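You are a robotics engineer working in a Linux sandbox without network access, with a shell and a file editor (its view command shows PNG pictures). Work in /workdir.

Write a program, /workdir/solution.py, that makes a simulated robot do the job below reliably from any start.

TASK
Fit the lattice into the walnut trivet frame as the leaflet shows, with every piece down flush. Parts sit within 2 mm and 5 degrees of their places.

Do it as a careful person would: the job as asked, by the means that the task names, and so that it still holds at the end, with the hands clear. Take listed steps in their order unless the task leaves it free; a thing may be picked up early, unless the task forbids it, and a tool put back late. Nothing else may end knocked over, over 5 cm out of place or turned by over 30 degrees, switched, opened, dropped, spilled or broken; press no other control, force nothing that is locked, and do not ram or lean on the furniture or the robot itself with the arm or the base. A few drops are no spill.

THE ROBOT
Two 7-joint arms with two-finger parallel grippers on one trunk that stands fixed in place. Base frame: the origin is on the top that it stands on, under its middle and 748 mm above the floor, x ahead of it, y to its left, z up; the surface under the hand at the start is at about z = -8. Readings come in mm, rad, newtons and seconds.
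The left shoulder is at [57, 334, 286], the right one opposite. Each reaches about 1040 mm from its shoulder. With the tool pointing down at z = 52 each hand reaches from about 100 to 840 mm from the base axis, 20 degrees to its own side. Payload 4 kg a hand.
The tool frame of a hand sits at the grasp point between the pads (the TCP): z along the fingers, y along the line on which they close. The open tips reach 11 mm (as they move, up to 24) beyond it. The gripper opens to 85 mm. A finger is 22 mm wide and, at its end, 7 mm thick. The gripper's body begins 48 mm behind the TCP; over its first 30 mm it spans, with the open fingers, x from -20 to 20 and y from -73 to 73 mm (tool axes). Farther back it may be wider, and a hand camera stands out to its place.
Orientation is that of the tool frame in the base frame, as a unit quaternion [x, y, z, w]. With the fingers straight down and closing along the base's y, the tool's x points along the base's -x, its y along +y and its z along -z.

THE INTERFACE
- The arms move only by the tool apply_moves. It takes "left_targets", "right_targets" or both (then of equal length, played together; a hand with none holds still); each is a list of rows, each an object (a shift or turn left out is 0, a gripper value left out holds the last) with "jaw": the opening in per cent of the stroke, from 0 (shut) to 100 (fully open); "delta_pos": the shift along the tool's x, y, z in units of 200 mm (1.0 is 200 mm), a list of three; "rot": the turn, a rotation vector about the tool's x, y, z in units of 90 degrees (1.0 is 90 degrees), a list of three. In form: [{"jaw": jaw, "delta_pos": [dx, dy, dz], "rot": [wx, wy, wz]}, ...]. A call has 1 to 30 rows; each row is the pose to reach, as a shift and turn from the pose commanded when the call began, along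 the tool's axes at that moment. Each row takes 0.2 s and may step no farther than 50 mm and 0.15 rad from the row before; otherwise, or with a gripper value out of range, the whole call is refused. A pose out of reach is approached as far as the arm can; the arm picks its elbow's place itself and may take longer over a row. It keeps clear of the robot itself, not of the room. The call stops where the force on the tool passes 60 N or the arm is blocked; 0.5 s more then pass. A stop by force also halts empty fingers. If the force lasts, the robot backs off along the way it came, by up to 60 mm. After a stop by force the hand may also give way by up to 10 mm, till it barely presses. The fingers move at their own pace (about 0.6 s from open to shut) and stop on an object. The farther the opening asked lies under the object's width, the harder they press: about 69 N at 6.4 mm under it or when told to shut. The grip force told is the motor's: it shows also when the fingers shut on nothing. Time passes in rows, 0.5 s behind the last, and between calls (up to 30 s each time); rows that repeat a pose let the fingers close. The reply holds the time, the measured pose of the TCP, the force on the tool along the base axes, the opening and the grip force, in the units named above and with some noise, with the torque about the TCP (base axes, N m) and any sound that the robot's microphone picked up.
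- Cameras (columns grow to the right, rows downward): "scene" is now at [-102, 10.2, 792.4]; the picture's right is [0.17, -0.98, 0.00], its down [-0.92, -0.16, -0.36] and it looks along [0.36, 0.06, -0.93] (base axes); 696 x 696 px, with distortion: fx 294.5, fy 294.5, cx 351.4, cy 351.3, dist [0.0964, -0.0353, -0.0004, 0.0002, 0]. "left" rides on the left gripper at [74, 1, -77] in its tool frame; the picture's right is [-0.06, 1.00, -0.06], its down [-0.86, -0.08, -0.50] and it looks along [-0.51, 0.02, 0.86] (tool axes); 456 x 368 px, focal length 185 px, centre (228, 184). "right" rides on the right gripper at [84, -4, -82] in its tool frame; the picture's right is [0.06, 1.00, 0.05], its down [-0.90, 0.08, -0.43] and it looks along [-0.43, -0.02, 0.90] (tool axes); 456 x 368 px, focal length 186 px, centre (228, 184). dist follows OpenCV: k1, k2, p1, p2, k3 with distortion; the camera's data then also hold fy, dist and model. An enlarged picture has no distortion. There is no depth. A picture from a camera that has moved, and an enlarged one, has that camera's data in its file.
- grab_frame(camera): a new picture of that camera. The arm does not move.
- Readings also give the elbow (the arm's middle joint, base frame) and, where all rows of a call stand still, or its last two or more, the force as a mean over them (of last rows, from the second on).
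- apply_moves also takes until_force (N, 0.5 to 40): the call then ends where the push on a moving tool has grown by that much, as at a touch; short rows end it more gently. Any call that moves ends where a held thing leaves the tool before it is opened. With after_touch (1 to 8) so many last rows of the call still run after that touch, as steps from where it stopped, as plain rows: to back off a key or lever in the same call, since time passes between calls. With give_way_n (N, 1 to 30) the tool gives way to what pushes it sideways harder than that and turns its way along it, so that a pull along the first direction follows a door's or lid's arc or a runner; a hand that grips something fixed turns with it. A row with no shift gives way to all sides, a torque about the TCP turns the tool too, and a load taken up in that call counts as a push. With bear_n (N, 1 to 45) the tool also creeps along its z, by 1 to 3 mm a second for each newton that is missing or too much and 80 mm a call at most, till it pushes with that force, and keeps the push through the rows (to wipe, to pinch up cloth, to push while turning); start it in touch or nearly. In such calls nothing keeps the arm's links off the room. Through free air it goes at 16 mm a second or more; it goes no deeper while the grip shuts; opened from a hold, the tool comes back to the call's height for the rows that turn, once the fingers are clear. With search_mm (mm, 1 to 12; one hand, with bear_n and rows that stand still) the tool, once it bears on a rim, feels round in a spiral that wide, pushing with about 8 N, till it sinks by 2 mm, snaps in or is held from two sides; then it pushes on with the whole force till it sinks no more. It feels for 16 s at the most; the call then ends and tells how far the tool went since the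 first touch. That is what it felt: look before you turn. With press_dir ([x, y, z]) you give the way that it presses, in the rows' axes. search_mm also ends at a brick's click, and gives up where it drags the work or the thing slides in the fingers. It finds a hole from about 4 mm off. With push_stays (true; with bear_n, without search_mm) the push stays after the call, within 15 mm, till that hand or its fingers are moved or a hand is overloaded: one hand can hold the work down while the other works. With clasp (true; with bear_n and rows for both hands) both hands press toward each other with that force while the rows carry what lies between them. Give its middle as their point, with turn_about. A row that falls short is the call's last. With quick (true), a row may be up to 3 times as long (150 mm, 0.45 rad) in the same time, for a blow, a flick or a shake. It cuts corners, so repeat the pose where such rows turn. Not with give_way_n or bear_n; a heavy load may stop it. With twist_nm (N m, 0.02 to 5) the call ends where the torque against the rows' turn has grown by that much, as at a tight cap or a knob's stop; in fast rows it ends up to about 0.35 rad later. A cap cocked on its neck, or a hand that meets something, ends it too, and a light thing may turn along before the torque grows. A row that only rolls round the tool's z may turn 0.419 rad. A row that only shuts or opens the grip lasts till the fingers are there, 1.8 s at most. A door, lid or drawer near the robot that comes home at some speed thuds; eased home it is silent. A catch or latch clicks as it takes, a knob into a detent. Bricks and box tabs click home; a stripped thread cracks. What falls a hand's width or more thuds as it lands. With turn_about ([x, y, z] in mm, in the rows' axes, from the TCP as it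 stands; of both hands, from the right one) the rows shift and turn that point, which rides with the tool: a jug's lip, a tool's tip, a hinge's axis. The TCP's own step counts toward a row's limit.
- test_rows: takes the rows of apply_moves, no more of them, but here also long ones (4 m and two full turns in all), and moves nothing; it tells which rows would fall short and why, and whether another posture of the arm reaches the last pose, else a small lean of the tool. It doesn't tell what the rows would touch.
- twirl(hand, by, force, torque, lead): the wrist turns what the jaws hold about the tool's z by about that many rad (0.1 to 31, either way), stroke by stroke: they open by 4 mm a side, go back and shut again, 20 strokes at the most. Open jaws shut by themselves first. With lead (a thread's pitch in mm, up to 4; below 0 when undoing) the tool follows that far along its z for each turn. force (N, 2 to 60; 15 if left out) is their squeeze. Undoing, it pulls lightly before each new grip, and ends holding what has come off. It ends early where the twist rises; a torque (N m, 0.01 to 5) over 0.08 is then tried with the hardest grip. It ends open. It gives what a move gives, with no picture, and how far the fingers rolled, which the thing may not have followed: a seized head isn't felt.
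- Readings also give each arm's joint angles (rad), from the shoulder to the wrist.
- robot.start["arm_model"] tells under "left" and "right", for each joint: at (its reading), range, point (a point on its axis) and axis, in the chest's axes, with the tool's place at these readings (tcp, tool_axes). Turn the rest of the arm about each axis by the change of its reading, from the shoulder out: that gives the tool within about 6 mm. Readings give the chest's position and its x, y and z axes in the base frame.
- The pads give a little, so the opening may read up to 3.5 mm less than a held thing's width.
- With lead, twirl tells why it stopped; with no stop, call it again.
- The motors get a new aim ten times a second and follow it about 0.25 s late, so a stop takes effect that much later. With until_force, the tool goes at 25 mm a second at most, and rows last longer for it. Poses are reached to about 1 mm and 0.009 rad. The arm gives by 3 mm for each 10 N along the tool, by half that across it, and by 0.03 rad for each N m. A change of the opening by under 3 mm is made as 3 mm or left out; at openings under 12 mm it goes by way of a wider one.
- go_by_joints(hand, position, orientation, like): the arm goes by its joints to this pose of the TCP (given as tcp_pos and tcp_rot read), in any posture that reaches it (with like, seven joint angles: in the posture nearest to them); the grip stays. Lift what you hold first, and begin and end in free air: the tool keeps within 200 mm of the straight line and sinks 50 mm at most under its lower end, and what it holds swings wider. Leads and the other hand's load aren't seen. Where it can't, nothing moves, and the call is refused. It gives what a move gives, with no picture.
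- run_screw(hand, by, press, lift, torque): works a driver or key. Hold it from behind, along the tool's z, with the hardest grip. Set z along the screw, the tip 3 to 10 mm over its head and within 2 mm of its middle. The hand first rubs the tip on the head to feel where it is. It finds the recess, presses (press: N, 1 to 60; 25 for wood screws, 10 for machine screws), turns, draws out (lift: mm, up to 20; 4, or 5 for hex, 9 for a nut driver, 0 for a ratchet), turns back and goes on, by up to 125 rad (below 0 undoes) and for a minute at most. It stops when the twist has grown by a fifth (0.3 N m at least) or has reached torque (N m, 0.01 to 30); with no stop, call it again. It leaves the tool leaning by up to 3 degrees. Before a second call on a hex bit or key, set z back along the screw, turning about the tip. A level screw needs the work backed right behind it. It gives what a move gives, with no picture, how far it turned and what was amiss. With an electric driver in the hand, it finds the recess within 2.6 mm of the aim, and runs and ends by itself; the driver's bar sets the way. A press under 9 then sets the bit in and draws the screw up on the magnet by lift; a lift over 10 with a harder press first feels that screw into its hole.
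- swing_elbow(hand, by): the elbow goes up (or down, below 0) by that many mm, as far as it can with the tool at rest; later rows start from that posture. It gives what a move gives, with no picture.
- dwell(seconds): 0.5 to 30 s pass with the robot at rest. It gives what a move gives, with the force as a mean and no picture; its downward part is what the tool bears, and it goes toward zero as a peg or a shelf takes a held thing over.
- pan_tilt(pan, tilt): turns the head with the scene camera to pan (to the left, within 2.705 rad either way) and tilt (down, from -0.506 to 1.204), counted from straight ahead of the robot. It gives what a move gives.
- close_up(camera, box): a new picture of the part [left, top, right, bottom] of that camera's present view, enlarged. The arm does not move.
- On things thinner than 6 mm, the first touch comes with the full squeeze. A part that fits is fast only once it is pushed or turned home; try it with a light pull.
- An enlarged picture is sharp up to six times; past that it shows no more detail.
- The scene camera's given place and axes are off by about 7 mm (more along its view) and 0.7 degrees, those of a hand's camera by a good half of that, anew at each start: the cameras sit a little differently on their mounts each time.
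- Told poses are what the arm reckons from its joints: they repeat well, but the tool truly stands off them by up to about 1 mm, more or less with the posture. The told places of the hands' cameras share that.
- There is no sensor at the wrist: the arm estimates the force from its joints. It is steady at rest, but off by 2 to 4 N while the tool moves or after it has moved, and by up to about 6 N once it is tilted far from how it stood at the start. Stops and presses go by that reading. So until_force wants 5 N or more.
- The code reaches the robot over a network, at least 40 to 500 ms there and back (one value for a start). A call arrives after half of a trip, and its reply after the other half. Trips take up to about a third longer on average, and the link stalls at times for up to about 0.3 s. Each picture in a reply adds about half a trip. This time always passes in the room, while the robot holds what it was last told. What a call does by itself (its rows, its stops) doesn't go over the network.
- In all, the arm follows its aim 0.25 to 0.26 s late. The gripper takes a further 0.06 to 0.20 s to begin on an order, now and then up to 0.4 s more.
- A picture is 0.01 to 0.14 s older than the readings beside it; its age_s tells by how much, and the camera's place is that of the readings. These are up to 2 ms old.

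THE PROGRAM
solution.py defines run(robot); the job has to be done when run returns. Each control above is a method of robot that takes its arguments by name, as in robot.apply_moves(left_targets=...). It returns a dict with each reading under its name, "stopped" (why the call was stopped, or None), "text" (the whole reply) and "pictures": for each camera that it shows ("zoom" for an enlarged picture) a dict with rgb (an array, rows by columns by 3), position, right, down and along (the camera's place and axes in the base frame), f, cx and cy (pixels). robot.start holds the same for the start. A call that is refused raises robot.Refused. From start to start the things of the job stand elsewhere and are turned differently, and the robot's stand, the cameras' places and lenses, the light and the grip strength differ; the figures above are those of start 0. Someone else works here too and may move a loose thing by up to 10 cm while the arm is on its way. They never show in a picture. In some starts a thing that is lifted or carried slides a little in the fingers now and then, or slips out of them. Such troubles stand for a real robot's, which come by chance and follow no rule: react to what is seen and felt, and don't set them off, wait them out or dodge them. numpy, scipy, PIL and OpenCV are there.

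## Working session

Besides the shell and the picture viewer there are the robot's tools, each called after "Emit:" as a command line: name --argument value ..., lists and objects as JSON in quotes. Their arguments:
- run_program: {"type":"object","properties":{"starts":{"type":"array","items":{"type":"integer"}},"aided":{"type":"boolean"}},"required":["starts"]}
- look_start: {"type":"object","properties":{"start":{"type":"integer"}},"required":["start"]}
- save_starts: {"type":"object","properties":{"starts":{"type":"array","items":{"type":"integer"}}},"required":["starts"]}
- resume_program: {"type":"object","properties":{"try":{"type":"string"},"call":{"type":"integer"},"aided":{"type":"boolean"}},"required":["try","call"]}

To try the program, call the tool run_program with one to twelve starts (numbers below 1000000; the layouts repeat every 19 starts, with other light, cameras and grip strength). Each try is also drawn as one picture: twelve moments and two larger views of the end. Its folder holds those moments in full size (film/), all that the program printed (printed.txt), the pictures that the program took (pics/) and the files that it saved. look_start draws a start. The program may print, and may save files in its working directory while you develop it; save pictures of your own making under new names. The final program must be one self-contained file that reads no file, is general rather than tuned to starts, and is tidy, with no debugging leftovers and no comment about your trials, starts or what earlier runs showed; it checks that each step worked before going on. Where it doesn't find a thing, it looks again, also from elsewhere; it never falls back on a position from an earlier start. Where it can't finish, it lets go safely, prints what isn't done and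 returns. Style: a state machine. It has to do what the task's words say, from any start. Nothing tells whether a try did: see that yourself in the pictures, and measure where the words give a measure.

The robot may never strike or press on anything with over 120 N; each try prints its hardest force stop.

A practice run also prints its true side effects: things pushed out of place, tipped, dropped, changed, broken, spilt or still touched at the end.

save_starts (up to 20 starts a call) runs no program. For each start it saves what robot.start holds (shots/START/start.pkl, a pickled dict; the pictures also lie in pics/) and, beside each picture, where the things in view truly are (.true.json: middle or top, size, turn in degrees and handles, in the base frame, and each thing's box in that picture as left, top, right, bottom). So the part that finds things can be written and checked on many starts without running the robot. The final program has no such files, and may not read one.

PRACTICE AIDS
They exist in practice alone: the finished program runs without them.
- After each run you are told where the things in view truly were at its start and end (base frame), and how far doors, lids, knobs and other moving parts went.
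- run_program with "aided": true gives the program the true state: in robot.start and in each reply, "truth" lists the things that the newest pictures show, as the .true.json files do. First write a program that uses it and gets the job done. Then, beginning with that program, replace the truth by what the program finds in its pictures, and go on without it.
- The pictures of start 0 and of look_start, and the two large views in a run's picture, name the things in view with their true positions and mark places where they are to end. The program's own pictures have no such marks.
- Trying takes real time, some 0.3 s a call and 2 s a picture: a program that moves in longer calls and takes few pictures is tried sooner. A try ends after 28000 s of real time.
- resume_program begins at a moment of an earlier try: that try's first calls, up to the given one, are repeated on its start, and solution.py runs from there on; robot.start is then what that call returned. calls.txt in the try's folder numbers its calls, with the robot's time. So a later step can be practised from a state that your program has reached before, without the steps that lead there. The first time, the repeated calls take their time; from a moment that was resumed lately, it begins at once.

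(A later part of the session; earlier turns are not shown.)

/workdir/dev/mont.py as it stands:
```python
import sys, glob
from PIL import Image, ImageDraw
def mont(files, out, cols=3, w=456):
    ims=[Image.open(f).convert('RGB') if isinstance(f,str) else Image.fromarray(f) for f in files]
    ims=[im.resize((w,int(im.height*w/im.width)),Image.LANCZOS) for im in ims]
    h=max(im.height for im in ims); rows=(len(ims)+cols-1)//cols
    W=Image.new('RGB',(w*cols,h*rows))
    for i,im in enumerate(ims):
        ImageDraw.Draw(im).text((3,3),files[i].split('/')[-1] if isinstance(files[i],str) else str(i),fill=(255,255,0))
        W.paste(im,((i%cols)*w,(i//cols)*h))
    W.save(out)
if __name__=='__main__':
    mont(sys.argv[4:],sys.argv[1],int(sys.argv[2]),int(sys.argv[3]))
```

```bash
cd /workdir && cat src/30_survey.py src/40_rig.py
```

```text
# ---------------------------------------------------------------- what lies on the table

class Tints:
    """A coarse copy of a view in terms of redness, yellowness and lightness, and what lies behind each pixel."""

    TABLE, HOLDER, JIG, FRAME, HIDDEN = range(5)

    def __init__(self, view, jig):
        k = min(1.0, np.linalg.norm(jig.centre - view.pose[:3, 3]) / view.f / 1.2)
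        rgb = cv2.resize(view.rgb, None, fx=k, fy=k, interpolation=cv2.INTER_AREA)
        self.view = replace(view, rgb=rgb, f=view.f * k, centre=(view.centre + 0.5) * k - 0.5)
        r, g, b = np.log(cv2.GaussianBlur(np.float32(rgb), (0, 0), 0.7) + 4).transpose(2, 0, 1)
        self.values = np.stack([r - g, g - b, r])
        self.label([(jig, self.JIG)])
        rows, columns = np.mgrid[:rgb.shape[0]:4, :rgb.shape[1]:4]
        spots = self.view.on_level(np.stack([columns, rows], -1), 0.0)
        near = (self.labels[::4, ::4] == self.TABLE) & (np.abs(spots - jig.centre + 100 * EX) < (280, 650, 99)).all(-1)
        samples = self.values[:, ::4, ::4][:, near] if near.any() else self.values.reshape(3, -1)
        self.table = np.median(samples[:, samples[0] <= np.percentile(samples[0], 60)], axis=1)
        self.green = self.values[0] < 0.55 * self.table[0]

    def label(self, bodies):
        self.labels = np.zeros(self.values.shape[1:], np.uint8)
        for body, label in [*bodies, *((blocker, self.HIDDEN) for blocker in self.view.blockers)]:
            body.paint(self.view, self.labels, label)
        self.labels = cv2.dilate(self.labels, np.ones((3, 3), np.uint8))

    def relative_to(self, label, default):
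        chosen = self.labels == label
        usual = np.median(self.values[:, chosen], axis=1) if chosen.sum() > 300 else np.float32(default)
        return self.values - usual[:, None, None]

    def vote(self, mask):
        """1 where the mask holds, -1 where it doesn't, 0 where the table can't be seen."""
        return np.where(self.labels == self.TABLE, np.where(mask, 1, -1), 0).astype(np.float32)

    def dark_grey(self):
        red, yellow, light = self.values
        return ~self.green & (red + yellow < 0.3) & (light < self.table[2] + 0.3)

    def wood(self):
        """Evidence (-1 to 1) that a pixel shows a loose part."""
        red, yellow, _ = self.relative_to(self.HOLDER, (0.02, 0.04, 0))
        light = self.values[2] - self.table[2]
        warm = np.exp(light) * (1 - np.exp(-red - yellow)) > 0.2
        evidence = np.where(~self.green & (red > -0.07) & (warm | (light > 0.45)), 1, -1).astype(np.float32)
        for label, against in ((self.JIG, -0.3), (self.FRAME, -0.8)):
            red, yellow, light = self.relative_to(label, (0.15, 0.25, 4.7))
            odd = np.sqrt((red / 0.04) ** 2 + (yellow / 0.07) ** 2 + (np.maximum(light, 0) / 0.17) ** 2)
            foreign = ((odd > 3) & (light > -0.3) & ~self.green) | (red > 0.3)
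            foreign = cv2.morphologyEx(np.uint8(foreign), cv2.MORPH_OPEN, np.ones((3, 3), np.uint8)) > 0
            chosen = self.labels == label
            evidence[chosen] = np.where(foreign, 0.8, np.where(odd < 2, against, 0))[chosen]
        evidence[self.labels == self.HIDDEN] = 0
        return evidence


def leaflet_shape(width):
    """A leaning board; its origin is the middle of its lower edge."""
    return Shape([np.concatenate([block(0.5, (0, 0.458), (0,)), block(0.5, (0.365, 0.375), (0.632,))]) * width], 12.0)


def notch_score(fit):
    """How well the pictures bear out the edges of the part's notches."""
    half = fit.body.shape.half
    middle = half[0] * Kit.PITCH / 2 / Kit.STRIP if fit.body.kind == "strip" else 0.0
    return sum((outline.support() - 0.4)[np.abs(np.abs(outline.points[:, 0]) - middle) < 1.7 * half[1]].sum()
               for outline in fit.outlines)


def end_support(fit):
    """How well the pictures bear out a part, with its ends and notches counting as much as its long edges."""
    if not fit.outlines:
        return 0.0
    support, across, outer = (np.concatenate(column) for column in zip(
        *((outline.support(), np.abs(outline.tangents[:, 0]) < 0.9, outline.outer) for outline in fit.outlines)))
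    weights = np.where(outer, 1.0, 0.3)
    ends, sides = (support[group] @ weights[group] / (weights[group].sum() + 0.3) for group in (across, ~across))
    return float(np.sqrt(ends * sides))


PART_DOUBT = spread(5, (8, 5, 5))


def fit_part(part, views, others, rolls=(0, 90), reach=4.0):
    """The best fit of a part near the given pose, whichever way it is rolled about its length."""
    def attempt(body, *reaches):
        return Fit(body, views, PART_DOUBT, others).align(reaches[0], 3).refine(*reaches[1:])

    best = max((attempt(part.at(part.pose @ turn(np.radians(roll) * EX)), reach, 2.5, 1.5, 1.0) for roll in rolls),
               key=Fit.support)
    flips = (0.0,) if part.kind == "cherry" else (0.0, np.pi)
    return max((Fit(best.body.at(best.body.pose @ turn(flip * EX)), views, PART_DOUBT, others).refine(1.5, 1.0, 0.7)
                for flip in flips), key=notch_score)


class Scene:
    """What is known of the table and the things on it."""

    def __init__(self, kit, frame_pose, views):
        self.plan = Plan(2.5)
        self.table_area = self.table_span = self.leaflet = None
        self.holders, self.loose = [], []
        self.set_frame(kit, frame_pose)
        self.find_fixtures(views)

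    def set_frame(self, kit, frame_pose):
        self.kit, self.seats = kit, leaflet_steps(kit)
        self.jig, self.frame = Body(kit.jig, frame_pose, "jig"), Body(kit.frame, frame_pose, "frame")

    @property
    def fitted(self):
        return [seat.part for seat in self.seats if seat.part]

    @property
    def table_z(self):
        return self.jig.centre[2] - self.kit.rim_height

    def fixtures(self):
        return [self.jig, *self.holders, ARM_FEET] + ([self.leaflet] if self.leaflet else [])

    def things(self, without=None):
        return [thing for thing in (*self.fixtures(), *self.loose, *self.fitted) if thing is not without]

    def around(self, body, without=None):
        return [thing for thing in self.things(without or body)
                if thing.distance(body.centre) < body.shape.half.max() + 60]

    def elbow_room(self, points):
        """How far the points are from where the room's walls may begin."""
        low, high = self.table_span
        return np.minimum(high[0] + 20 - points[:, 0], np.minimum(high[1] - points[:, 1], points[:, 1] - low[1]) + 120)

    def votes(self, tints, images, height):
        return sum(self.plan.warp(t.view, image, self.table_z + height) for t, image in zip(tints, images))

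    def label(self, tints, hidden=()):
        bodies = [(holder, Tints.HOLDER) for holder in self.holders] + [(self.jig, Tints.JIG), (self.frame, Tints.FRAME)]
        hidden = [ARM_FEET, *hidden] + ([self.leaflet] if self.leaflet else [])
        for tint in tints:
            tint.label(bodies + [(body, Tints.HIDDEN) for body in hidden])
            tint.labels[self.plan.unwarp(tint.view, self.table_area, self.table_z) == 0] = Tints.HIDDEN

    def find_fixtures(self, views):
        tints = [Tints(view, self.jig) for view in views]
        self.find_table(tints)
        self.find_leaflet(views, tints)
        self.find_holders(views, tints)

    def find_table(self, tints):
        green = np.uint8(self.votes(tints, [t.vote(t.green) for t in tints], 0) > 0.5)
        green = cv2.morphologyEx(green, cv2.MORPH_OPEN, np.ones((9, 9), np.uint8))
        _, labels, stats, _ = cv2.connectedComponentsWithStats(cv2.dilate(green, np.ones((41, 41), np.uint8)))
        green[labels != 1 + stats[1:, cv2.CC_STAT_AREA].argmax()] = 0
        top = cv2.fillConvexPoly(np.zeros_like(green), cv2.convexHull(cv2.findNonZero(green)), 1)
        self.table_area = cv2.erode(top, np.ones((9, 9), np.uint8))
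        column, row, columns, rows = cv2.boundingRect(top)
        self.table_span = self.plan.place(column, row), self.plan.place(column + columns, row + rows)

    def find_leaflet(self, views, tints):
        paper = [t.vote(~t.green & ~(t.dark_grey() & (t.values[0] < 0.12))) for t in tints]
        image = np.clip(self.votes(tints, paper, 0), -1, 1) * self.table_area
        found = []
        for width in range(370, 471, 15):
            def pattern(x, y):
                inside = (abs(x) < width / 2) & (y > 0)
                return np.where(inside, 1, -1) * (abs(x) < 255) * (abs(y) < 25)
            padded = cv2.copyMakeBorder(image, 0, 0, 0, 120, cv2.BORDER_CONSTANT)
            found.append((*self.plan.match(padded, pattern, 262, np.radians(np.arange(-130, -49, 2.5)), cv2.TM_CCORR), width))
        _, place, yaw, width = max(found, key=lambda item: item[0])
        start = Body(leaflet_shape(width), pose((*place, self.table_z)) @ turn(yaw * EZ), "leaflet")
        fit = Fit(start, views, spread((10, 10, 1), (0.1, 0.1, 3)), scale_doubt=0.04).refine(10, 8, 5, 3, 2)
        self.leaflet = Body(leaflet_shape(width * fit.scale), fit.body.pose, "leaflet")

    def find_holders(self, views, tints):
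        self.holders = []
        doubt = spread((5, 5, 0.5), (0.1, 0.1, 3))
        shapes = list(self.kit.holders)
        while shapes:
            self.label(tints)
            image = np.clip(self.votes(tints, [t.vote(t.dark_grey()) for t in tints], 9), -1, 1)
            image[self.table_area == 0] = -1
            fits = []
            for shape in shapes:
                def pattern(x, y):
                    outside = np.maximum(abs(x) - shape.half[0], abs(y) - shape.half[1])
                    return np.where(outside < 0, 1, -1) * (outside < 12)
                _, place, yaw = self.plan.match(image, pattern, 175, np.radians(np.arange(0, 180, 3)), cv2.TM_CCORR)
                for extra in (0, np.pi / 2):
                    start = Body(shape, pose((*place, self.table_z)) @ turn((yaw + extra) * EZ), "holder")
                    fits.append(Fit(start, views, doubt, [self.jig]).align(8, 4).refine(3, 2, 1))
            best = max(fits, key=Fit.support)
            if best.support() < 0.3:
                break
            self.holders.append(best.body)
            shapes.remove(best.body.shape)

    def take_stock(self, views):
        """Checks the seats in their order, then finds the parts that are loose."""
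        entered, due = [], True
        for seat in self.seats:
            if seat.part or due:
                start = seat.part or Body(self.kit.parts[seat.kind], self.frame.pose @ seat.pose, seat.kind)
                others = [part for part in {self.frame, *self.fitted, *entered} if part is not start]
                fit = Fit(start, views, spread((1, 1, 3), (1, 3, 1)), others).refine(2.5, 1.5, 1.0)
                due = fit.support() > (0.45 if seat.part else 0.65)
                if not due or gap(start.pose, fit.body.pose)[0] > 2.0:
                    seat.part = None
                entered += [seat.part or fit.body] * due
        self.loose = [part for part in entered if part not in self.fitted] + self.find_parts(views, entered)

    def refit(self, part, views):
        """Fits a part again that should still rest where it was, with its notches on either side."""
        upright = np.abs(part.pose[2, :3])
        doubt = spread(3 - 2 * upright, 1 + 2 * upright)
        fit = Fit(part, views, doubt, self.around(part), [FIXED, spread(1, 0.08)]).align(4, 2).refine(2, 1)
        flips = (0.0,) if part.kind == "cherry" else (0.0, np.pi)
        return max((Fit(part.at(fit.body.pose @ turn(flip * EX)), fit.views, doubt, fit.others, FIXED).refine(1, 0.6)
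                    for flip in flips), key=notch_score)

    def lacks_parts(self):
        wanted = collections.Counter(seat.kind for seat in self.seats if not seat.part)
        return bool(wanted - collections.Counter(part.kind for part in self.loose))

    def strays(self):
        """The loose parts that lie in the way of the lattice."""
        inner = (Kit.INNER + 8) * self.kit.scale
        return [part for part in self.loose if not any(seat.has_entered(self.frame.pose, part) for seat in self.seats)
                and np.abs(apply(inv(self.frame.pose) @ part.pose, part.shape.points)[:, :2]).max(1).min() < inner]

    def find_parts(self, views, known):
        """The parts that the views show, apart from the known ones."""
        tints = [Tints(view, self.jig) for view in views]
        self.label(tints, known)
        evidence = [tint.wood() for tint in tints]
        redness = [tint.relative_to(Tints.HOLDER, (0.02, 0, 0))[0] for tint in tints]
        heights = np.arange(3.0, 52.0, 6.0)
        unsearched, parts, best = self.table_area.copy(), [], None
        for _ in range(45):
            if best is None:
                soft = [cv2.GaussianBlur(image, (0, 0), 1.6) for image in evidence]
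                stack = np.array([self.votes(tints, soft, height) for height in heights])
                best = cv2.GaussianBlur(np.maximum(stack.max(0), 0), (0, 0), 2.0)
            _, score, _, cell = cv2.minMaxLoc(best * unsearched)
            if score < 0.3:
                break
            cv2.circle(unsearched, cell, 6, 0, -1)
            seed = np.append(self.plan.place(*cell), self.table_z + heights[stack[:, cell[1], cell[0]].argmax()])
            part = self.part_at(seed, views, tints, soft, redness, [*known, *parts])
            if part:
                parts.append(part)
                best = None
                for tint, image in zip(tints, evidence):
                    Body(Shape([part.corners(1.5)]), np.eye(4)).paint(tint.view, image, -0.1)
        return parts

    def part_at(self, seed, views, tints, soft, redness, known):
        """Lays a bar of a part's length through the seed, then fits the part that has its colour."""
        def sample(images, points):
            return np.array([cv2.remap(image, np.float32(t.view.project(points)[0]), None, cv2.INTER_LINEAR)
                             for t, image in zip(tints, images)])

        def line(bars, half):
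            yaw, pitch = bars[:, 3], bars[:, 4]
            along = np.stack([np.cos(yaw) * np.cos(pitch), np.sin(yaw) * np.cos(pitch), -np.sin(pitch)], 1)
            return bars[:, None, :3] + np.linspace(2 - half, half - 2, int(half / 2))[:, None] * along[:, None]

        def lay(half):
            bars = np.c_[seed + random.normal(0, (2, 2, 4), (2000, 3)), random.uniform(0, np.pi, 2000),
                         random.normal(0, 6 / half, 2000) * random.integers(0, 2, 2000)]
            bars[:, :3] = line(bars, half)[np.arange(2000), random.integers(0, int(half / 2), 2000)]
            for noise in (3.0, 2.0, 1.5, 1.0, 0.6, 0.0):
                points = line(bars, half)
                score = sample(soft, points).sum(0).mean(1) - 0.5 * np.abs(bars[:, 4]) - 0.003 * bars[:, 2]
                score -= np.maximum(self.table_z + 2 - points[..., 2].min(1), 0)
                bars = np.tile(bars[np.argsort(-score)[:12]], (40, 1))
                bars[12:] += noise * random.normal(0, (1, 1, 1, 1.5 / half, 1.5 / half), (468, 5))
            return bars[:1]

        def colour(bar, half):
            points = line(bar, half)
            wood = sample(soft, points) > 0.4
            red = np.median(sample(redness, points)[wood]) if wood.any() else 0.0
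            return ("strip", "cherry", "red")[int(red > 0.125) + int(red > 0.45)], wood.any(0).mean()

        random = np.random.default_rng(0)
        half = self.kit.parts["red"].half[0]
        kind, cover = colour(bar := lay(half), half)
        if kind == "strip":
            half = self.kit.parts[kind].half[0]
            cover = colour(bar := lay(half), half)[1]
        if cover < 0.3:
            return None
        x, y, z, yaw, pitch = bar[0]
        guess = Body(self.kit.parts[kind], pose((x, y, z)) @ turn(yaw * EZ) @ turn(pitch * EY), kind)
        others = [thing for thing in (*self.fixtures(), *known) if thing.distance(guess.centre) < half + 60]
        fits = [fit_part(guess, views, others)]
        if fits[0].support() < 0.72:
            fits += [fit_part(guess, views, others, (-45, 0, 45, 90), 7.0), fit_part(fits[0].body, views, others)]
        fit = max(fits, key=Fit.support)
        spine = apply(fit.body.pose, np.outer(np.linspace(-0.9, 0.9, 9) * half, EX))
        buried = np.mean([thing.distance(spine) < -1 for thing in others], axis=1).max() if others else 0.0
        sunk = fit.body.corners()[:, 2].min() < self.table_z - 5
        return fit.body if fit.support() > 0.7 and buried < 0.3 and not sunk else None
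# ---------------------------------------------------------------- driving the robot

def between(a, b, shares):
    twist = rotvec(inv(a) @ b)
    return [pose(a[:3, 3] + t * (b - a)[:3, 3], a[:3, :3] @ rot(t * twist)) for t in shares]


def raised(tools, height):
    return pose(height * EZ) @ tools


class Arm:
    """One arm with its hand and camera. aim is the pose last commanded; load (in tool axes) is held with grip."""

    def __init__(self, rig, hand):
        self.rig, self.hand = rig, hand
        self.kinematics, self.camera = Kinematics(rig.robot.start, hand), Camera(rig.robot, hand)
        self.aim, self.load, self.grip = self.tool, None, None
        self.mount = inv(self.tool) @ Camera.pose_of(rig.robot.start["pictures"][hand])
        rest = tool_down((420, SIDE[hand] * 520, 420), np.pi) @ turn(-SIDE[hand] * 0.42 * EX)
        self.rest = self.kinematics.postures(rest[None], 0.0)[0][0]
        balls = self.bulk()[0]
        self.column = Balls(balls.centres[:7], balls.radii[:7])

    def read(self, name):
        return np.array(self.rig.reading[f"{self.hand}_{name}"], float)

    @property
    def tool(self):
        return pose(self.read("tcp_pos"), Rotation.from_quat(self.read("tcp_rot")).as_matrix())

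    @property
    def q(self):
        return self.read("joint angles")

    @property
    def opening(self):
        return float(np.clip(self.read("gripper_width"), self.grip.width if self.load else 0.0, FULL_OPENING))

    @property
    def other(self):
        return self.rig.arms[OTHER[self.hand]]

    def bulk(self, q=None):
        return arm_bulk(self.kinematics, self.q if q is None else q, self.opening, self.tool if q is None else None)

    def held(self):
        return self.load.at(self.tool @ self.load.pose)

    def take(self, part, hold):
        self.load = part.at(inv(self.tool) @ part.pose)
        self.grip = replace(hold, tool=inv(self.load.pose))

    def grips(self, width):
        return max(width - 4.0, 1.5) < self.read("gripper_width") < width + 2.5

    def arrived(self, goal, stopped):
        distance, angle = gap(self.tool, goal)
        there = not stopped and distance < 2.5 and angle < 1.5
        way = (goal - self.aim)[:3, 3]
        short = between(self.aim, goal, [(self.tool - self.aim)[:3, 3] @ way / max(way @ way, 1.0)])[0]
        self.aim = goal if there else short if max(gap(short, self.tool)) < 1.5 else self.tool
        return there

    def move(self, *goals, step=40.0, opening=None, **options):
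        """Goes straight from goal to goal; tells whether it got to the last."""
        path = []
        for a, b in zip((self.aim, *goals), goals):
            distance, angle = gap(a, b)
            count = int(max(distance, 5.5 * angle) / step) + 1
            path += between(a, b, np.arange(1, count + 1) / count)
        jaw = {} if opening is None else {"jaw": 100 * opening / FULL_OPENING}
        for first in range(0, len(path), 30):
            part = path[first:first + 30]
            rows = [{"delta_pos": (row[:3, 3] / 200).tolist(), "rot": (rotvec(row) / (np.pi / 2)).tolist(), **jaw}
                    for row in inv(self.aim) @ part]
            if not self.arrived(part[-1], self.rig.call("apply_moves", **{self.hand + "_targets": rows}, **options)):
                return False
        return True

    def set_jaws(self, opening):
        self.rig.call("apply_moves", **{self.hand + "_targets": [{"jaw": 100 * opening / FULL_OPENING}] * 2})

    def swing_to(self, q, goal=None):
        """Goes by the joints to a posture; tells whether it got there."""
        goal = self.kinematics.forward(q)[0][0] if goal is None else goal
        try:
            stopped = self.rig.call("go_by_joints", hand=self.hand, position=goal[:3, 3].tolist(), like=list(q),
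                                    orientation=Rotation.from_matrix(goal[:3, :3]).as_quat().tolist())
        except self.rig.robot.Refused:
            return False
        return self.arrived(goal, stopped)

    def look(self, points, grain):
        return replace(self.camera.look(self.tool @ self.mount, points, grain), blockers=self.rig.bulk())


class Rig:
    """The robot and its latest readings."""

    def __init__(self, robot):
        self.robot, self.reading, self.calibrated = robot, robot.start, False
        self.arms = {hand: Arm(self, hand) for hand in HANDS}
        self.cameras = {"scene": Camera(robot, "scene"), **{hand: arm.camera for hand, arm in self.arms.items()}}
        self.head = Camera.pose_of(robot.start["pictures"]["scene"])

    def call(self, control, **arguments):
        self.reading = getattr(self.robot, control)(**arguments)
        return self.reading["stopped"]

    def bulk(self):
        return [MAST, *(piece for arm in self.arms.values() for piece in arm.bulk())]

    def turn_head(self, pan, tilt):
        self.call("pan_tilt", pan=pan, tilt=tilt)
        self.head = Camera.pose_of(self.robot.grab_frame(camera="scene")["pictures"]["scene"])

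    def look(self, points, grain):
        return replace(self.cameras["scene"].look(self.head, points, grain), blockers=self.bulk())
```

```bash
cd /workdir && cat src/50_plan.py; cat dev/trace.py dev/stat.py dev/lib.py
```

```text
# ---------------------------------------------------------------- planning

HOVER = 62.0
RELEASE_OPENING = 13
HANDOVER_COST = 4.0


@dataclass(eq=False)
class Hold:
    """A way to hold a part: the tool's pose and the way out in the part's axes, and the width between the pads."""
    tool: np.ndarray
    outward: np.ndarray
    width: float
    cost: float = 0.0
    to_ground: bool = False

    def backed_off(self, distance):
        return pose(distance * self.outward) @ self.tool

    @property
    def offset(self):
        return apply(self.tool, tip_reach(self.width) * EZ)[0]

    def giving_cost(self):
        """Low where it leaves the part's middle free for the other hand."""
        inward = max(self.tool[0, 2] * np.sign(self.offset), 0)
        return np.interp(abs(self.offset), (0, 28, 45), (2.5, 0.3, 0)) + 4 * inward


@functools.lru_cache(maxsize=None)
def holds_from(shape, face):
    """Holds from one of a part's four long faces; even faces are the narrow ones."""
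    length, thick, height = shape.half
    top, width = (thick, 2 * height) if face % 2 else (height, 2 * thick)
    depths = ((2 * thick - 0.7, 0.0), (3.8, 1.5)) if face % 2 else ((10.0, 0.0), (7.5, 0.5), (5.5, 1.5))
    offsets = [x for x in (0, 7, 14, 22, 46, 60) if x < length - 14] + [length - 11]
    side, holds = turn(face * np.pi / 2 * EX), []
    for x, lean, flip, (depth, cost) in itertools.product(sorted({*offsets, *np.negative(offsets)}),
                                                          np.radians(range(-45, 46, 15)), (0.0, np.pi), depths):
        if abs(x + PAD_HALF * np.sign(lean) * np.cos(lean)) < length - 3:
            tips = pose((x, 0, top - depth + PAD_HALF * abs(np.sin(lean)))) @ turn(lean * EY) @ turn(flip * EZ)
            holds.append(Hold(side @ tips @ FINGERS_DOWN @ pose(-tip_reach(width) * EZ), side[:3, 2], width,
                              cost + 1.2 * abs(lean) + 1.5 * lean ** 2 + 0.004 * abs(x), depth > 2 * top - 1))
    return holds


@dataclass(eq=False)
class Approach:
    """An arm's way to a hold on a part at some pose, with its posture a little way off."""
    cost: float
    arm: Arm = None
    hold: Hold = None
    target: np.ndarray = None
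    q: np.ndarray = None
    opening: int = RELEASE_OPENING
    part: Body = None

    def __lt__(self, other):
        return self.cost < other.cost

    def __bool__(self):
        return bool(np.isfinite(self.cost))


NO_WAY = Approach(np.inf)


class Planner:
    """Finds holds, postures and routes that keep clear of what is known."""

    FAR = 25.0

    def __init__(self, rig, scene):
        self.rig, self.scene = rig, scene

    def obstacles(self, arm, other_q=None, without=None):
        other = arm.other
        return [*self.scene.things(without), MAST, *other.bulk(other_q), *([other.held()] if other.load else [])]

    def distances(self, points, obstacles, reach):
        flat = points.reshape(-1, 3)
        found, low, high = np.full(len(flat), reach), flat.min(0), flat.max(0)
        for obstacle in obstacles:
            box = obstacle.corners(reach)
            if (box.min(0) < high).all() and (box.max(0) > low).all():
                near = np.flatnonzero(((flat > box.min(0)) & (flat < box.max(0))).all(1))
                spare = 6.0 * (obstacle is self.scene.leaflet)
                found[near] = np.minimum(found[near], obstacle.distance(flat[near]) - spare)
        return np.minimum(found, self.scene.elbow_room(flat)).reshape(points.shape[:-1])

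    def hand_room(self, tools, opening, obstacles, load=None):
        """The least clearance of the hand and its load at each pose; bulkier pieces count as a little larger."""
        points = hand_points(round(opening))
        spare = np.interp(tip_reach(opening) - points[:, 2], (22, 55), (0, 5))
        if load:
            carried = np.concatenate([load.corners(), apply(load.pose, load.shape.points[::3])])
            points, spare = np.concatenate([points, carried]), np.pad(spare, (0, len(carried)))
        world = points @ tools[:, :3, :3].transpose(0, 2, 1) + tools[:, None, :3, 3]
        above = world[..., 2] - self.scene.table_z + np.where(spare > 0, 0, 6)
        return (np.minimum(self.distances(world, obstacles, self.FAR), above) - spare).min(1)

    def arm_room(self, arm, q, obstacles):
        tools, joints, _ = arm.kinematics.forward(q)
        centres, radii = arm_balls(joints, tools)
        room = np.minimum(self.distances(centres, obstacles, 100.0), centres[..., 2] - self.scene.table_z) - radii
        return np.minimum(room[:, 8:].min(1), (arm.column.distance(centres[:, 19:]) - radii[19:]).min(1))

    def reach(self, arm, tools, offs, obstacles):
        """What it costs the arm to get from the poses offs to the tool poses, and its postures at offs."""
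        costs, postures = np.full(len(tools), np.inf), np.zeros((len(tools), 7))
        for roll in (0.0, 0.9, -0.9):
            rest = np.flatnonzero(costs > 0.8)
            if not len(rest):
                break
            q, there = arm.kinematics.postures(tools[rest], roll)
            q_off, near = arm.kinematics.solve(offs[rest], q)
            room = np.minimum(self.arm_room(arm, q, obstacles), self.arm_room(arm, q_off, obstacles))
            slack = np.minimum(arm.kinematics.slack(q), arm.kinematics.slack(q_off))
            cost = 0.5 * abs(roll) + 5 * np.maximum(0.25 - slack, 0) + 0.05 * np.maximum(20 - room, 0)
            cost += 0.06 * np.abs(q_off - arm.q).max(1) + 3 * np.maximum(0.3 - np.abs(q[:, 5]), 0)
            better = there & near & (room > 0) & (slack > 0.04) & (np.abs(q - q_off).max(1) < 0.7) & (cost < costs[rest])
            costs[rest[better]], postures[rest[better]] = cost[better], q_off[better]
        return costs, postures

    def seatings(self, arm, holds, seat):
        """For each hold, the best way for the arm to bring the part to its seat."""
        best, obstacles = [NO_WAY] * len(holds), [*self.scene.fixtures(), MAST, *arm.other.bulk(arm.other.rest)]
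        for target in seat.poses(self.scene.frame.pose):
            tools = raised(target @ np.array([hold.tool for hold in holds]), 14.0)
            upright = np.flatnonzero((tools[:, 2, 2] < -0.55) & (np.abs(tools[:, 2, 1]) < 0.3))
            if len(upright):
                costs, postures = self.reach(arm, tools[upright], raised(tools[upright], HOVER - 14), obstacles)
                costs[self.hand_room(tools[upright], RELEASE_OPENING, [*obstacles[1:], arm.column]) < 2] = np.inf
                for i, cost, q in zip(upright, costs, postures):
                    share = abs(holds[i].offset) / self.scene.kit.parts[seat.kind].half[0]
                    best[i] = min(best[i], Approach(cost + share + 3 * share ** 2, arm, holds[i], target, q))
        return best

    def onward_costs(self, arm, holds, seat):
        """For each hold, what it costs to get the part from there to its seat, if need be through the other hand."""
        if seat is None:
            return np.array([0.02 * abs(hold.offset) for hold in holds])
        shape = self.scene.kit.parts[seat.kind]
        plain = [hold for face in (0, 2) for hold in holds_from(shape, face) if hold.cost < 1.2 and abs(hold.offset) < 1]
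        relay = min(way.cost + hold.cost for way, hold in zip(self.seatings(arm.other, plain, seat), plain))
        relay = HANDOVER_COST + min(relay, HANDOVER_COST)
        upside_down = [seat.kind != "cherry" and hold.outward @ seat.pose[2, :3] < -0.5 for hold in holds]
        return np.minimum([way.cost for way in self.seatings(arm, holds, seat)],
                          [relay + hold.giving_cost() + 5 * wrong for hold, wrong in zip(holds, upside_down)])

    def pickup(self, arm, part, seat, shunned, shift=(0, 0, 0)):
        """The best way for the arm to pick the part up. Pads that close on its faces also roll it a little."""
        best = NO_WAY
        obstacles = self.obstacles(arm, arm.other.rest, part)
        for roll, face in itertools.product(np.radians((0, 14, -14, 28, -28)), range(4)):
            target, extra = pose(shift) @ part.pose @ turn(roll * EX), 9 * abs(roll)
            holds = holds_from(part.shape, face)
            if extra > best.cost or (roll and face % 2) or (target[:3, :3] @ holds[0].outward)[2] < 0.6:
                continue
            tools = target @ np.array([hold.tool for hold in holds])
            lift = pose(HOVER * target[:3, :3] @ holds[0].outward)
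            costs, postures = self.reach(arm, tools, lift @ tools, obstacles)
            costs += extra + np.array([hold.cost for hold in holds]) + self.onward_costs(arm, holds, seat)
            for hand, tool in shunned:
                apart = np.linalg.norm((tools - tool)[:, :3, 3], axis=1)
                alike = (apart < 12) & (tools[:, :3, 0] @ tool[:3, 0] > 0.9)
                costs += (hand == arm.hand) * (0.7 * (apart < 100) + 2.5 * alike)
            for i in np.argsort(costs):
                if costs[i] >= best.cost:
                    break
                way = np.array(between(tools[i], lift @ tools[i], (0, 0.15, 0.5, 1)))
                for play, cost in ((14, 0.0), (7, 0.6)):
                    opening = max(round(holds[i].width + play + 12 * abs(roll)), RELEASE_OPENING)
                    room = self.hand_room(way, opening, [*obstacles, arm.column]).min()
                    if room > 0.4:
                        cost += costs[i] + 0.35 * max(4 - room, 0)
                        best = min(best, Approach(cost, arm, holds[i], target, postures[i], opening, part))
        return best

    def fingertip(self, arm, points, without=None):
        """The best way to set the shut finger tips on each of the points in turn; its target is the first tool pose."""
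        facing = np.arctan2(-arm.tool[1, 0], -arm.tool[0, 0])
        options = list(itertools.product(facing + np.arange(8) * np.pi / 4, (0.0, 0.25, -0.25, 0.55, -0.55)))
        tools = np.array([[tool_down(point, yaw) @ turn(lean * EY) @ pose((PAD_HALF * np.sign(lean), 0, -tip_reach(0)))
                           for yaw, lean in options] for point in points])
        obstacles = self.obstacles(arm, arm.other.rest, without)
        costs = np.array([4 * abs(lean) for _, lean in options])
        for stage in tools[::-1]:
            cost, postures = self.reach(arm, stage, raised(stage, 30.0), obstacles)
            costs += np.where(self.hand_room(raised(stage, 2.0), 0, [*obstacles, arm.column]) > 1, cost, np.inf)
        best = costs.argmin()
        return Approach(costs[best], arm, None, tools[0, best], postures[best])

    def drag(self, part, seat):
        """A way to draw a hemmed-in part, with a finger tip on its top, to where it can be picked up; and the shift."""
        arms, (length, _, _) = self.rig.arms.values(), part.shape.half
        obstacles = [*self.scene.things(part), MAST, *(arm.column for arm in arms)]
        outline = apply(part.pose, part.shape.points) + 1.5 * EZ
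        along = part.pose[:3, 0]
        beside = part.centre + block((-28, 0, 28), (-36, -26, -16, 16, 26, 36), (0,)) @ [along, np.cross(EZ, along), EZ]
        shifts = np.array([d * rot(angle * EZ)[0] for d in (20, 35, 60, 100) for angle in np.arange(16) * np.pi / 8])
        rooms = self.distances(outline + np.linspace(0, shifts, 12)[:, :, None], obstacles, self.FAR).min(2)
        shifts = shifts[rooms.min(0) > min(rooms[0, 0], 1.0) - 0.4]
        merit = (self.distances(beside + shifts[:, None], obstacles, self.FAR) > 1).mean(1) - np.linalg.norm(shifts, axis=1) / 400
        top = part.centre + np.abs(part.pose[2, 1:3]) @ part.shape.half[1:] * EZ
        for shift in shifts[np.argsort(-merit)]:
            way = min(self.fingertip(arm, np.linspace(top, top + shift, 3), part) for arm in arms)
            if way and min(self.pickup(arm, part, seat, [], shift) for arm in arms):
                return replace(way, part=part), shift
        return NO_WAY, None

    def free_spot(self, arm):
        """The best way to set the arm's load down on a clear part of the table."""
        random, half, grip = np.random.default_rng(0), arm.load.shape.half, arm.grip
        upright = turn(np.arctan2(grip.outward[1], grip.outward[2]) * EX)
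        height = self.scene.table_z + np.abs(grip.outward) @ half
        targets = np.array([pose((x, y, height)) @ turn(yaw * EZ) @ upright
                            for x, y, yaw in random.uniform((150, -520, -np.pi), (620, 520, np.pi), (600, 3))])
        tools, obstacles = targets @ grip.tool, self.obstacles(arm)
        costs, postures = self.reach(arm, tools, raised(tools, HOVER), obstacles)
        costs += 0.05 * (half[0] + 40 - self.distances(targets[:, :3, 3], [*obstacles, arm.column], half[0] + 40))
        costs += 0.001 * (np.abs(targets[:, 1, 3]) + np.linalg.norm((tools - arm.tool)[:, :3, 3], axis=1))
        for i in np.argsort(costs)[:80]:
            if self.hand_room(tools[i][None], grip.width + 10, [*obstacles, arm.column], arm.load)[0] > 4:
                return Approach(costs[i], arm, grip, targets[i], postures[i])
        return NO_WAY

    def passable(self, arm, a, b, obstacles):
        q = np.linspace(a, b, 3 + int(np.abs((b - a) * (1, 1, 1, 1, 0.6, 0.6, 0.3)).max() / 0.03))
        tools = arm.kinematics.forward(q)[0]
        path = tools[:, :3, 3]
        astray = np.linalg.norm(path - np.linspace(path[0], path[-1], len(q)), axis=1).max()
        if astray > 180 or path[:, 2].min() < path[[0, -1], 2].min() - 40:
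            return False
        rooms = self.arm_room(arm, q, obstacles), self.hand_room(tools, arm.opening, [*obstacles, arm.column], arm.load)
        return all(room.min() >= min(12.0, room[0] - 1, room[-1] - 1) for room in rooms)

    def route(self, arm, goal, barred):
        """Postures to go through on the way to the goal posture; None if there is no clear way."""
        kinematics, obstacles = arm.kinematics, self.obstacles(arm)
        seeds = np.repeat(np.linspace(arm.q, goal, 3), 3, axis=0)
        tools = kinematics.forward(seeds)[0]
        tools[:, 2, 3] += np.tile((0, 70, 200), 3)
        high, found = kinematics.solve(tools, seeds)
        ahead = np.array([tool_down((x, SIDE[arm.hand] * y, z), np.pi) for x, y, z in ((380, 300, 330), (300, 60, 200))])
        neutral = [np.append(q[:6], spin) for q in kinematics.postures(ahead, 0.0)[0] for spin in (arm.q[6], goal[6])]
        nodes, queue, seen = [arm.q, goal, *high[found], *neutral], [(0.0, (0,))], set()
        while queue:
            cost, chain = heapq.heappop(queue)
            leg = [nodes[i] for i in chain[-2:]]
            if chain[-1] in seen or (len(leg) == 2 and (any(np.abs(np.subtract(leg, bar)).max() < 0.08 for bar in barred)
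                                                        or not self.passable(arm, *leg, obstacles))):
                continue
            if chain[-1] == 1:
                return [nodes[i] for i in chain[1:]]
            seen.add(chain[-1])
            for i, node in enumerate(nodes):
                heapq.heappush(queue, (cost + 0.4 + np.abs(node - leg[-1]).max(), (*chain, i)))
        return None

    def handover(self, giver, seat, shunned):
        """The giver's and the taker's ways to a place where the part can change hands."""
        taker, shape, grip = giver.other, giver.load.shape, giver.grip
        holds = [hold for face in range(4) for hold in holds_from(shape, face)]
        costs = self.onward_costs(taker, holds, seat) + [hold.cost + 0.5 * abs(hold.outward @ grip.outward) for hold in holds]
        width, tries = round(grip.width), 0
        leaving = np.concatenate([apply(grip.backed_off(d), hand_points(width + 10)) for d in (0, 10, 25, 45)])
        staying = Body(hand_shape(width), grip.tool)
        for hold in (holds[i] for i in np.argsort(costs) if holds[i] not in shunned):
            if abs(hold.offset - grip.offset) < 25:
                continue
            opening = round(hold.width + 12)
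            coming = np.concatenate([apply(hold.backed_off(d), hand_points(opening)) for d in (0, 10, 25, 45)])
            if min(staying.distance(coming).min(), Body(hand_shape(opening), hold.tool).distance(leaving).min()) < 3.5:
                continue
            if (ways := self.meeting(giver, hold, opening)) or (tries := tries + 1) > 12:
                return ways
        return None

    def meeting(self, giver, hold, opening):
        random, count, grip = np.random.default_rng(0), 1200, giver.grip
        across = unit(grip.tool[:3, 2] - hold.tool[:3, 2] + 0.01 * (hold.offset - grip.offset) * EX)
        level = Rotation.align_vectors([-SIDE[giver.hand] * EY], [across])[0]
        turns = Rotation.from_euler("yxz", random.uniform(-1, 1, (4 * count, 3)) * (np.pi, 0.3, 0.8)) * level
        sag = np.maximum(turns.apply(grip.tool[:3, 2])[:, 2], turns.apply(hold.tool[:3, 2])[:, 2])
        chosen = np.argsort(sag)[:count]
        targets = np.tile(np.eye(4), (count, 1, 1))
        targets[:, :3, :3] = turns[chosen].as_matrix()
        targets[:, :3, 3] = random.uniform((200, -260, 85), (600, 260, 260), (count, 3)) + self.scene.table_z * EZ
        over_work = np.linalg.norm(targets[:, :2, 3] - self.scene.frame.centre[:2], axis=1) < 150
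        costs = sag[chosen] + 0.008 * targets[:, 2, 3] + 0.5 * over_work
        obstacles, sides, postures = [*self.scene.things(), MAST], ((giver, grip, 0.0), (giver.other, hold, HOVER)), []
        for arm, way, first in sides:
            cost, q = self.reach(arm, targets @ way.backed_off(HOVER - first), targets @ way.backed_off(first), obstacles)
            costs += cost
            postures.append(q)
        for i in np.argsort(costs)[:min(60, np.isfinite(costs).sum())]:
            part = giver.load.at(targets[i])
            hands = np.array([targets[i] @ way.backed_off(d) for way in (grip, hold) for d in (0, HOVER)])
            columns = [arm.column for arm in self.rig.arms.values()]
            if min(self.hand_room(hands, 30, obstacles + columns).min(), part.corners()[:, 2].min() - self.scene.table_z - 50,
                   self.distances(part.corners(), obstacles, self.FAR).min()) > 15 \
                    and self.arm_room(giver, postures[0][i], giver.other.bulk(postures[1][i]))[0] > 25:
                return [Approach(costs[i], arm, way, targets[i], q[i], opening) for (arm, way, _), q in zip(sides, postures)]
        return None
import pickle, time, traceback
np.set_printoptions(precision=2, suppress=True, linewidth=200)
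_out = open('o.txt', 'w'); _n = itertools.count()
def _P(*a): print(*a, file=_out, flush=True)
def _fmt(a):
    if isinstance(a, np.ndarray) and a.shape == (4, 4):
        return '<%s|%s>' % (' '.join('%.1f' % x for x in a[:3, 3]), ' '.join('%.1f' % x for x in np.degrees(rotvec(a))))
    return '%.2f' % a if isinstance(a, float) else str(a)
def _overlay(fit):
    ims = []
    for v in fit.views:
        k = min(2.0, 700 / max(v.rgb.shape[:2])); im = cv2.resize(v.rgb, None, fx=k, fy=k, interpolation=cv2.INTER_AREA if k < 1 else cv2.INTER_CUBIC)
        for o in fit.outlines:
            if o.view is v:
                for p, s in zip(o.pixels, o.support()):
                    cv2.circle(im, tuple(np.int32(((p + .5) * k - .5) * 16).tolist()), 14, (0, 255, 255) if s > .4 else (255, 0, 255), -1, cv2.LINE_AA, 4)
        ims.append(im)
    h = max(i.shape[0] for i in ims)
    return np.hstack([np.pad(i, ((0, h - i.shape[0]), (0, 4), (0, 0))) for i in ims])
def _pack(v):
    return dict(camera=v.camera, told=v.told, pose=v.pose, f=v.f, centre=v.centre, jpg=cv2.imencode('.jpg', v.rgb, [cv2.IMWRITE_JPEG_QUALITY, 96, cv2.IMWRITE_JPEG_SAMPLING_FACTOR, cv2.IMWRITE_JPEG_SAMPLING_FACTOR_444])[1])
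def _state(job):
    sc = job.scene
    return dict(reading={k: v for k, v in job.rig.reading.items() if k not in ('pictures', 'text')}, scale=sc.kit.scale, frame=sc.frame.pose, span=sc.table_span,
                leaflet=(2 * sc.leaflet.shape.half[0], sc.leaflet.pose), holders=[(sc.kit.holders.index(h.shape), h.pose) for h in sc.holders],
                loose=[(p.kind, p.pose) for p in sc.loose], fitted=[s.part and s.part.pose for s in sc.seats],
                loads={h: a.load and (a.load.kind, a.load.pose, a.grip.width, a.grip.outward) for h, a in job.rig.arms.items()})
def _note(job, tag, fit, *a):
    n = next(_n); arm = job.way.arm if job.way and tag in ('pre', 'at', 'touch') else job.arm
    _P('  %03d' % n, tag, *map(_fmt, a), *(('F', arm.read('ft_force').round(), 'w', arm.read('gripper_width')) if arm else ()))
    if fit is not None:
        cv2.imwrite('n%03d_%s.jpg' % (n, tag), _overlay(fit)[..., ::-1])
        pickle.dump(dict(views=[dict(_pack(v), origin=o) for v, o in zip(fit.views, fit.origins)], kind=fit.body.kind, start=fit.start.pose, end=fit.body.pose, **_state(job)), open('n%03d_%s.pkl' % (n, tag), 'wb'))
Job.note = _note
def _wrap(name):
    f = getattr(Job, name)
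    def g(job):
        t = time.process_time(); _P(name.upper(), 't=%.0f' % job.rig.reading['clock'])
        try:
            r = f(job)
        except Exception as e:
            _P('  !!', repr(e), '' if isinstance(e, Setback) else traceback.format_exc()); raise
        if name == 'survey':
            _P('  parts', ' '.join('%s%s' % (p.kind[0], p.centre.round().astype(int)) for p in job.scene.loose))
            pickle.dump(_state(job), open('n%03d_scene.pkl' % next(_n), 'wb'))
        if name == 'choose' and r is State.PICK:
            w = job.way; _P('  ->', job.seat.name, w.arm.hand, w.part.centre.round(), 'cost %.1f off %.0f lean %.0f w %.0f open %d' % (w.cost, w.hold.offset, np.degrees(np.arcsin(-w.hold.tool[0, 2])), w.hold.width, w.opening))
        if time.process_time() - t > 6: _P('  cpu %.0f' % (time.process_time() - t))
        return r
    setattr(Job, name, g)
for _s in State:
    if _s is not State.DONE: _wrap(_s.name.lower())
_call = Rig.call
def _call2(rig, control, **k):
    try:
        r = _call(rig, control, **k)
    except Exception as e:
        _P('    refused', control, str(e)[:200]); raise
    extra = [l for l in rig.reading['text'].split('\n') if not l.startswith(('left', 'right', 'clock', 'chest', 'head'))]
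    extra = [l for l in extra if 'as much as was asked' not in l and l.strip()]
    if extra: _P('    ', control, str(extra)[:330])
    return r
Rig.call = _call2
_run = run
def run(robot):
    pickle.dump(robot.start, open('start.pkl', 'wb'))
    _run(robot)
    r = robot.grab_frame(camera='scene')
    pickle.dump(r.get('truth'), open('end.pkl', 'wb'))
import sys,glob,re,numpy as np
run=sys.argv[1]
for f in sorted(glob.glob(f'/workdir/runs/{run}_*/o.txt'),key=lambda f:int(f.split('start')[-1].split('/')[0])):
    L=open(f).read().split('\n')
    def vals(tag,i): return [float(l.split()[i]) for l in L if len(l.split())>i and l.split()[1]==tag]
    fr=[float(re.findall(r'\[([\d.]+)',l)[0]) for l in L if ' frame [' in l]
    cnt=lambda s:sum(l.startswith(s) for l in L)
    print(f.split('/')[-2][4:].ljust(11),'pre %.2f load %.2f multi %d frame %.2f seat %.2f proud %.1f..%.1f'%(min(vals('pre',2),default=0),min(vals('load',2),default=0),sum(v>1 for v in vals('load',3)),min(fr,default=0),min(vals('seated',2),default=0),min(vals('seated',3),default=0),max(vals('seated',3),default=0)),
      'downF',sum('down False' in l for l in L),'more',sum(' more ' in l for l in L),*[f'{s[:4]} {cnt(s)}' for s in('SURVEY','HAND','DRAG','PUT','RECOVER')],'refused',sum('refused' in l for l in L),'cpu',int(max([float(l.split()[1]) for l in L if l.startswith('  cpu')],default=0)))
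import glob, pickle, time, sys, os, json
for _f in sorted(glob.glob('/workdir/src/*.py')):
    exec(compile(open(_f).read(), _f, 'exec'))
np.set_printoptions(precision=2, suppress=True, linewidth=170)
sys.path.insert(0,'/workdir/dev')
from mont import mont
def load(d):
    D=pickle.load(open(d+'/data.pkl','rb')); V={}
    for v in D['views']:
        V[v['tag']]=View(v['camera'],v['told'],v['told'].copy(),v['f'],v['centre'],np.ascontiguousarray(cv2.imread(f"{d}/v_{v['tag']}.png")[...,::-1]))
        V[v['tag']].r=v['r']
    T=[]
    for t in D['truth']:
        if not any(u['name']==t['name'] and np.linalg.norm(np.subtract(u['centre'],t['centre']))<8 for u in T): T.append(t)
    return V,T,D['start']
def overlay(view,bodies,others=(),box=None,k=1):
    im=view.rgb.copy(); lo=np.zeros(2)
    if box is not None:
        px=view.project(box)[0]; lo=np.clip(px.min(0),0,np.array(im.shape[1::-1])-20).astype(int); hi=np.maximum(px.max(0).astype(int),lo+20); im=im[lo[1]:hi[1],lo[0]:hi[0]]
    im=cv2.resize(im,None,fx=k,fy=k,interpolation=cv2.INTER_CUBIC)
    for b in bodies:
        o=Outline(view,b,[x for x in others if x is not b])
        if len(o.points)==0: continue
        o.place(b.pose)
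        for p,a in zip(o.pixels,o.along):
            p=(p-lo+.5)*k-.5
            cv2.line(im,tuple(np.int32((p-1.5*a)*16).tolist()),tuple(np.int32((p+1.5*a)*16).tolist()),(0,255,255),1,cv2.LINE_AA,4)
    return im
def yaw_of(T): return np.degrees(np.arctan2(T[1,0],T[0,0]))
DIRS=sorted(glob.glob('/workdir/runs/008_*'),key=lambda d:int(d.split('start')[-1]))
def loadcal(d):
    V,T,S=load(d); c=pickle.load(open('/workdir/dev/cal.pkl','rb'))[d]
    for k in V: V[k].pose=c['views'][k]
    return V,T,S,Kit(c['s']),c['pose']
KIND={'long lattice strip':'strip','cherry corner brace':'cherry','red notched brace':'red'}
def add_blockers(V,S):
    K={h:Kinematics(S,h) for h in HANDS}
    for v in V.values():
        v.blockers=[MAST]+[b for h in HANDS for b in arm_bulk(K[h],v.r[h+'_joint angles'],v.r[h+'_gripper_width'])]
def perr(p,kind,P):
    best=None
    for sym in [np.eye(4),turn(np.pi*EZ)]+([turn(np.pi*EX),turn(np.pi*EY)] if kind=='cherry' else []):
        g=gap(p.pose@sym,P)
        if best is None or g[1]<best[1]: best=g
    return best
class FakeRobot:
    Refused=Exception
    def __init__(s,start): s.start=start
def restore(f):
    D=pickle.load(open(f,'rb')); start=pickle.load(open(os.path.dirname(f)+'/start.pkl','rb'))
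    job=Job(FakeRobot(start)); job.rig.reading=D['reading']; kit=Kit(D['scale']); sc=job.scene=Scene.__new__(Scene); sc.plan=Plan(2.5); sc.set_frame(kit,D['frame'])
    sc.table_span=D['span']; sc.leaflet=Body(leaflet_shape(D['leaflet'][0]),D['leaflet'][1],'leaflet')
    sc.holders=[Body(kit.holders[i],p,'holder') for i,p in D['holders']]
    sc.loose=[Body(kit.parts[k],p,k) for k,p in D['loose']]
    for s,p in zip(sc.seats,D['fitted']): s.part=None if p is None else Body(kit.parts[s.kind],p,s.kind)
    job.planner=Planner(job.rig,sc); job.seats=leaflet_steps(kit)
    for h,a in job.rig.arms.items():
        a.aim=a.tool
        if D['loads'][h]:
            k,p,w,o=D['loads'][h]; a.load=Body(kit.parts[k],p,k); a.grip=Hold(inv(p),o,w); job.arm=a
    job.note=lambda *a:None
    if 'views' in D:
        D['V']=[View(v['camera'],v['told'],v['origin'],v['f'],v['centre'],cv2.imdecode(v['jpg'],1),job.rig.bulk()) for v in D['views']]
        D['VF']=[replace(v,pose=u['pose']) for v,u in zip(D['V'],D['views'])]
    return job,D
```

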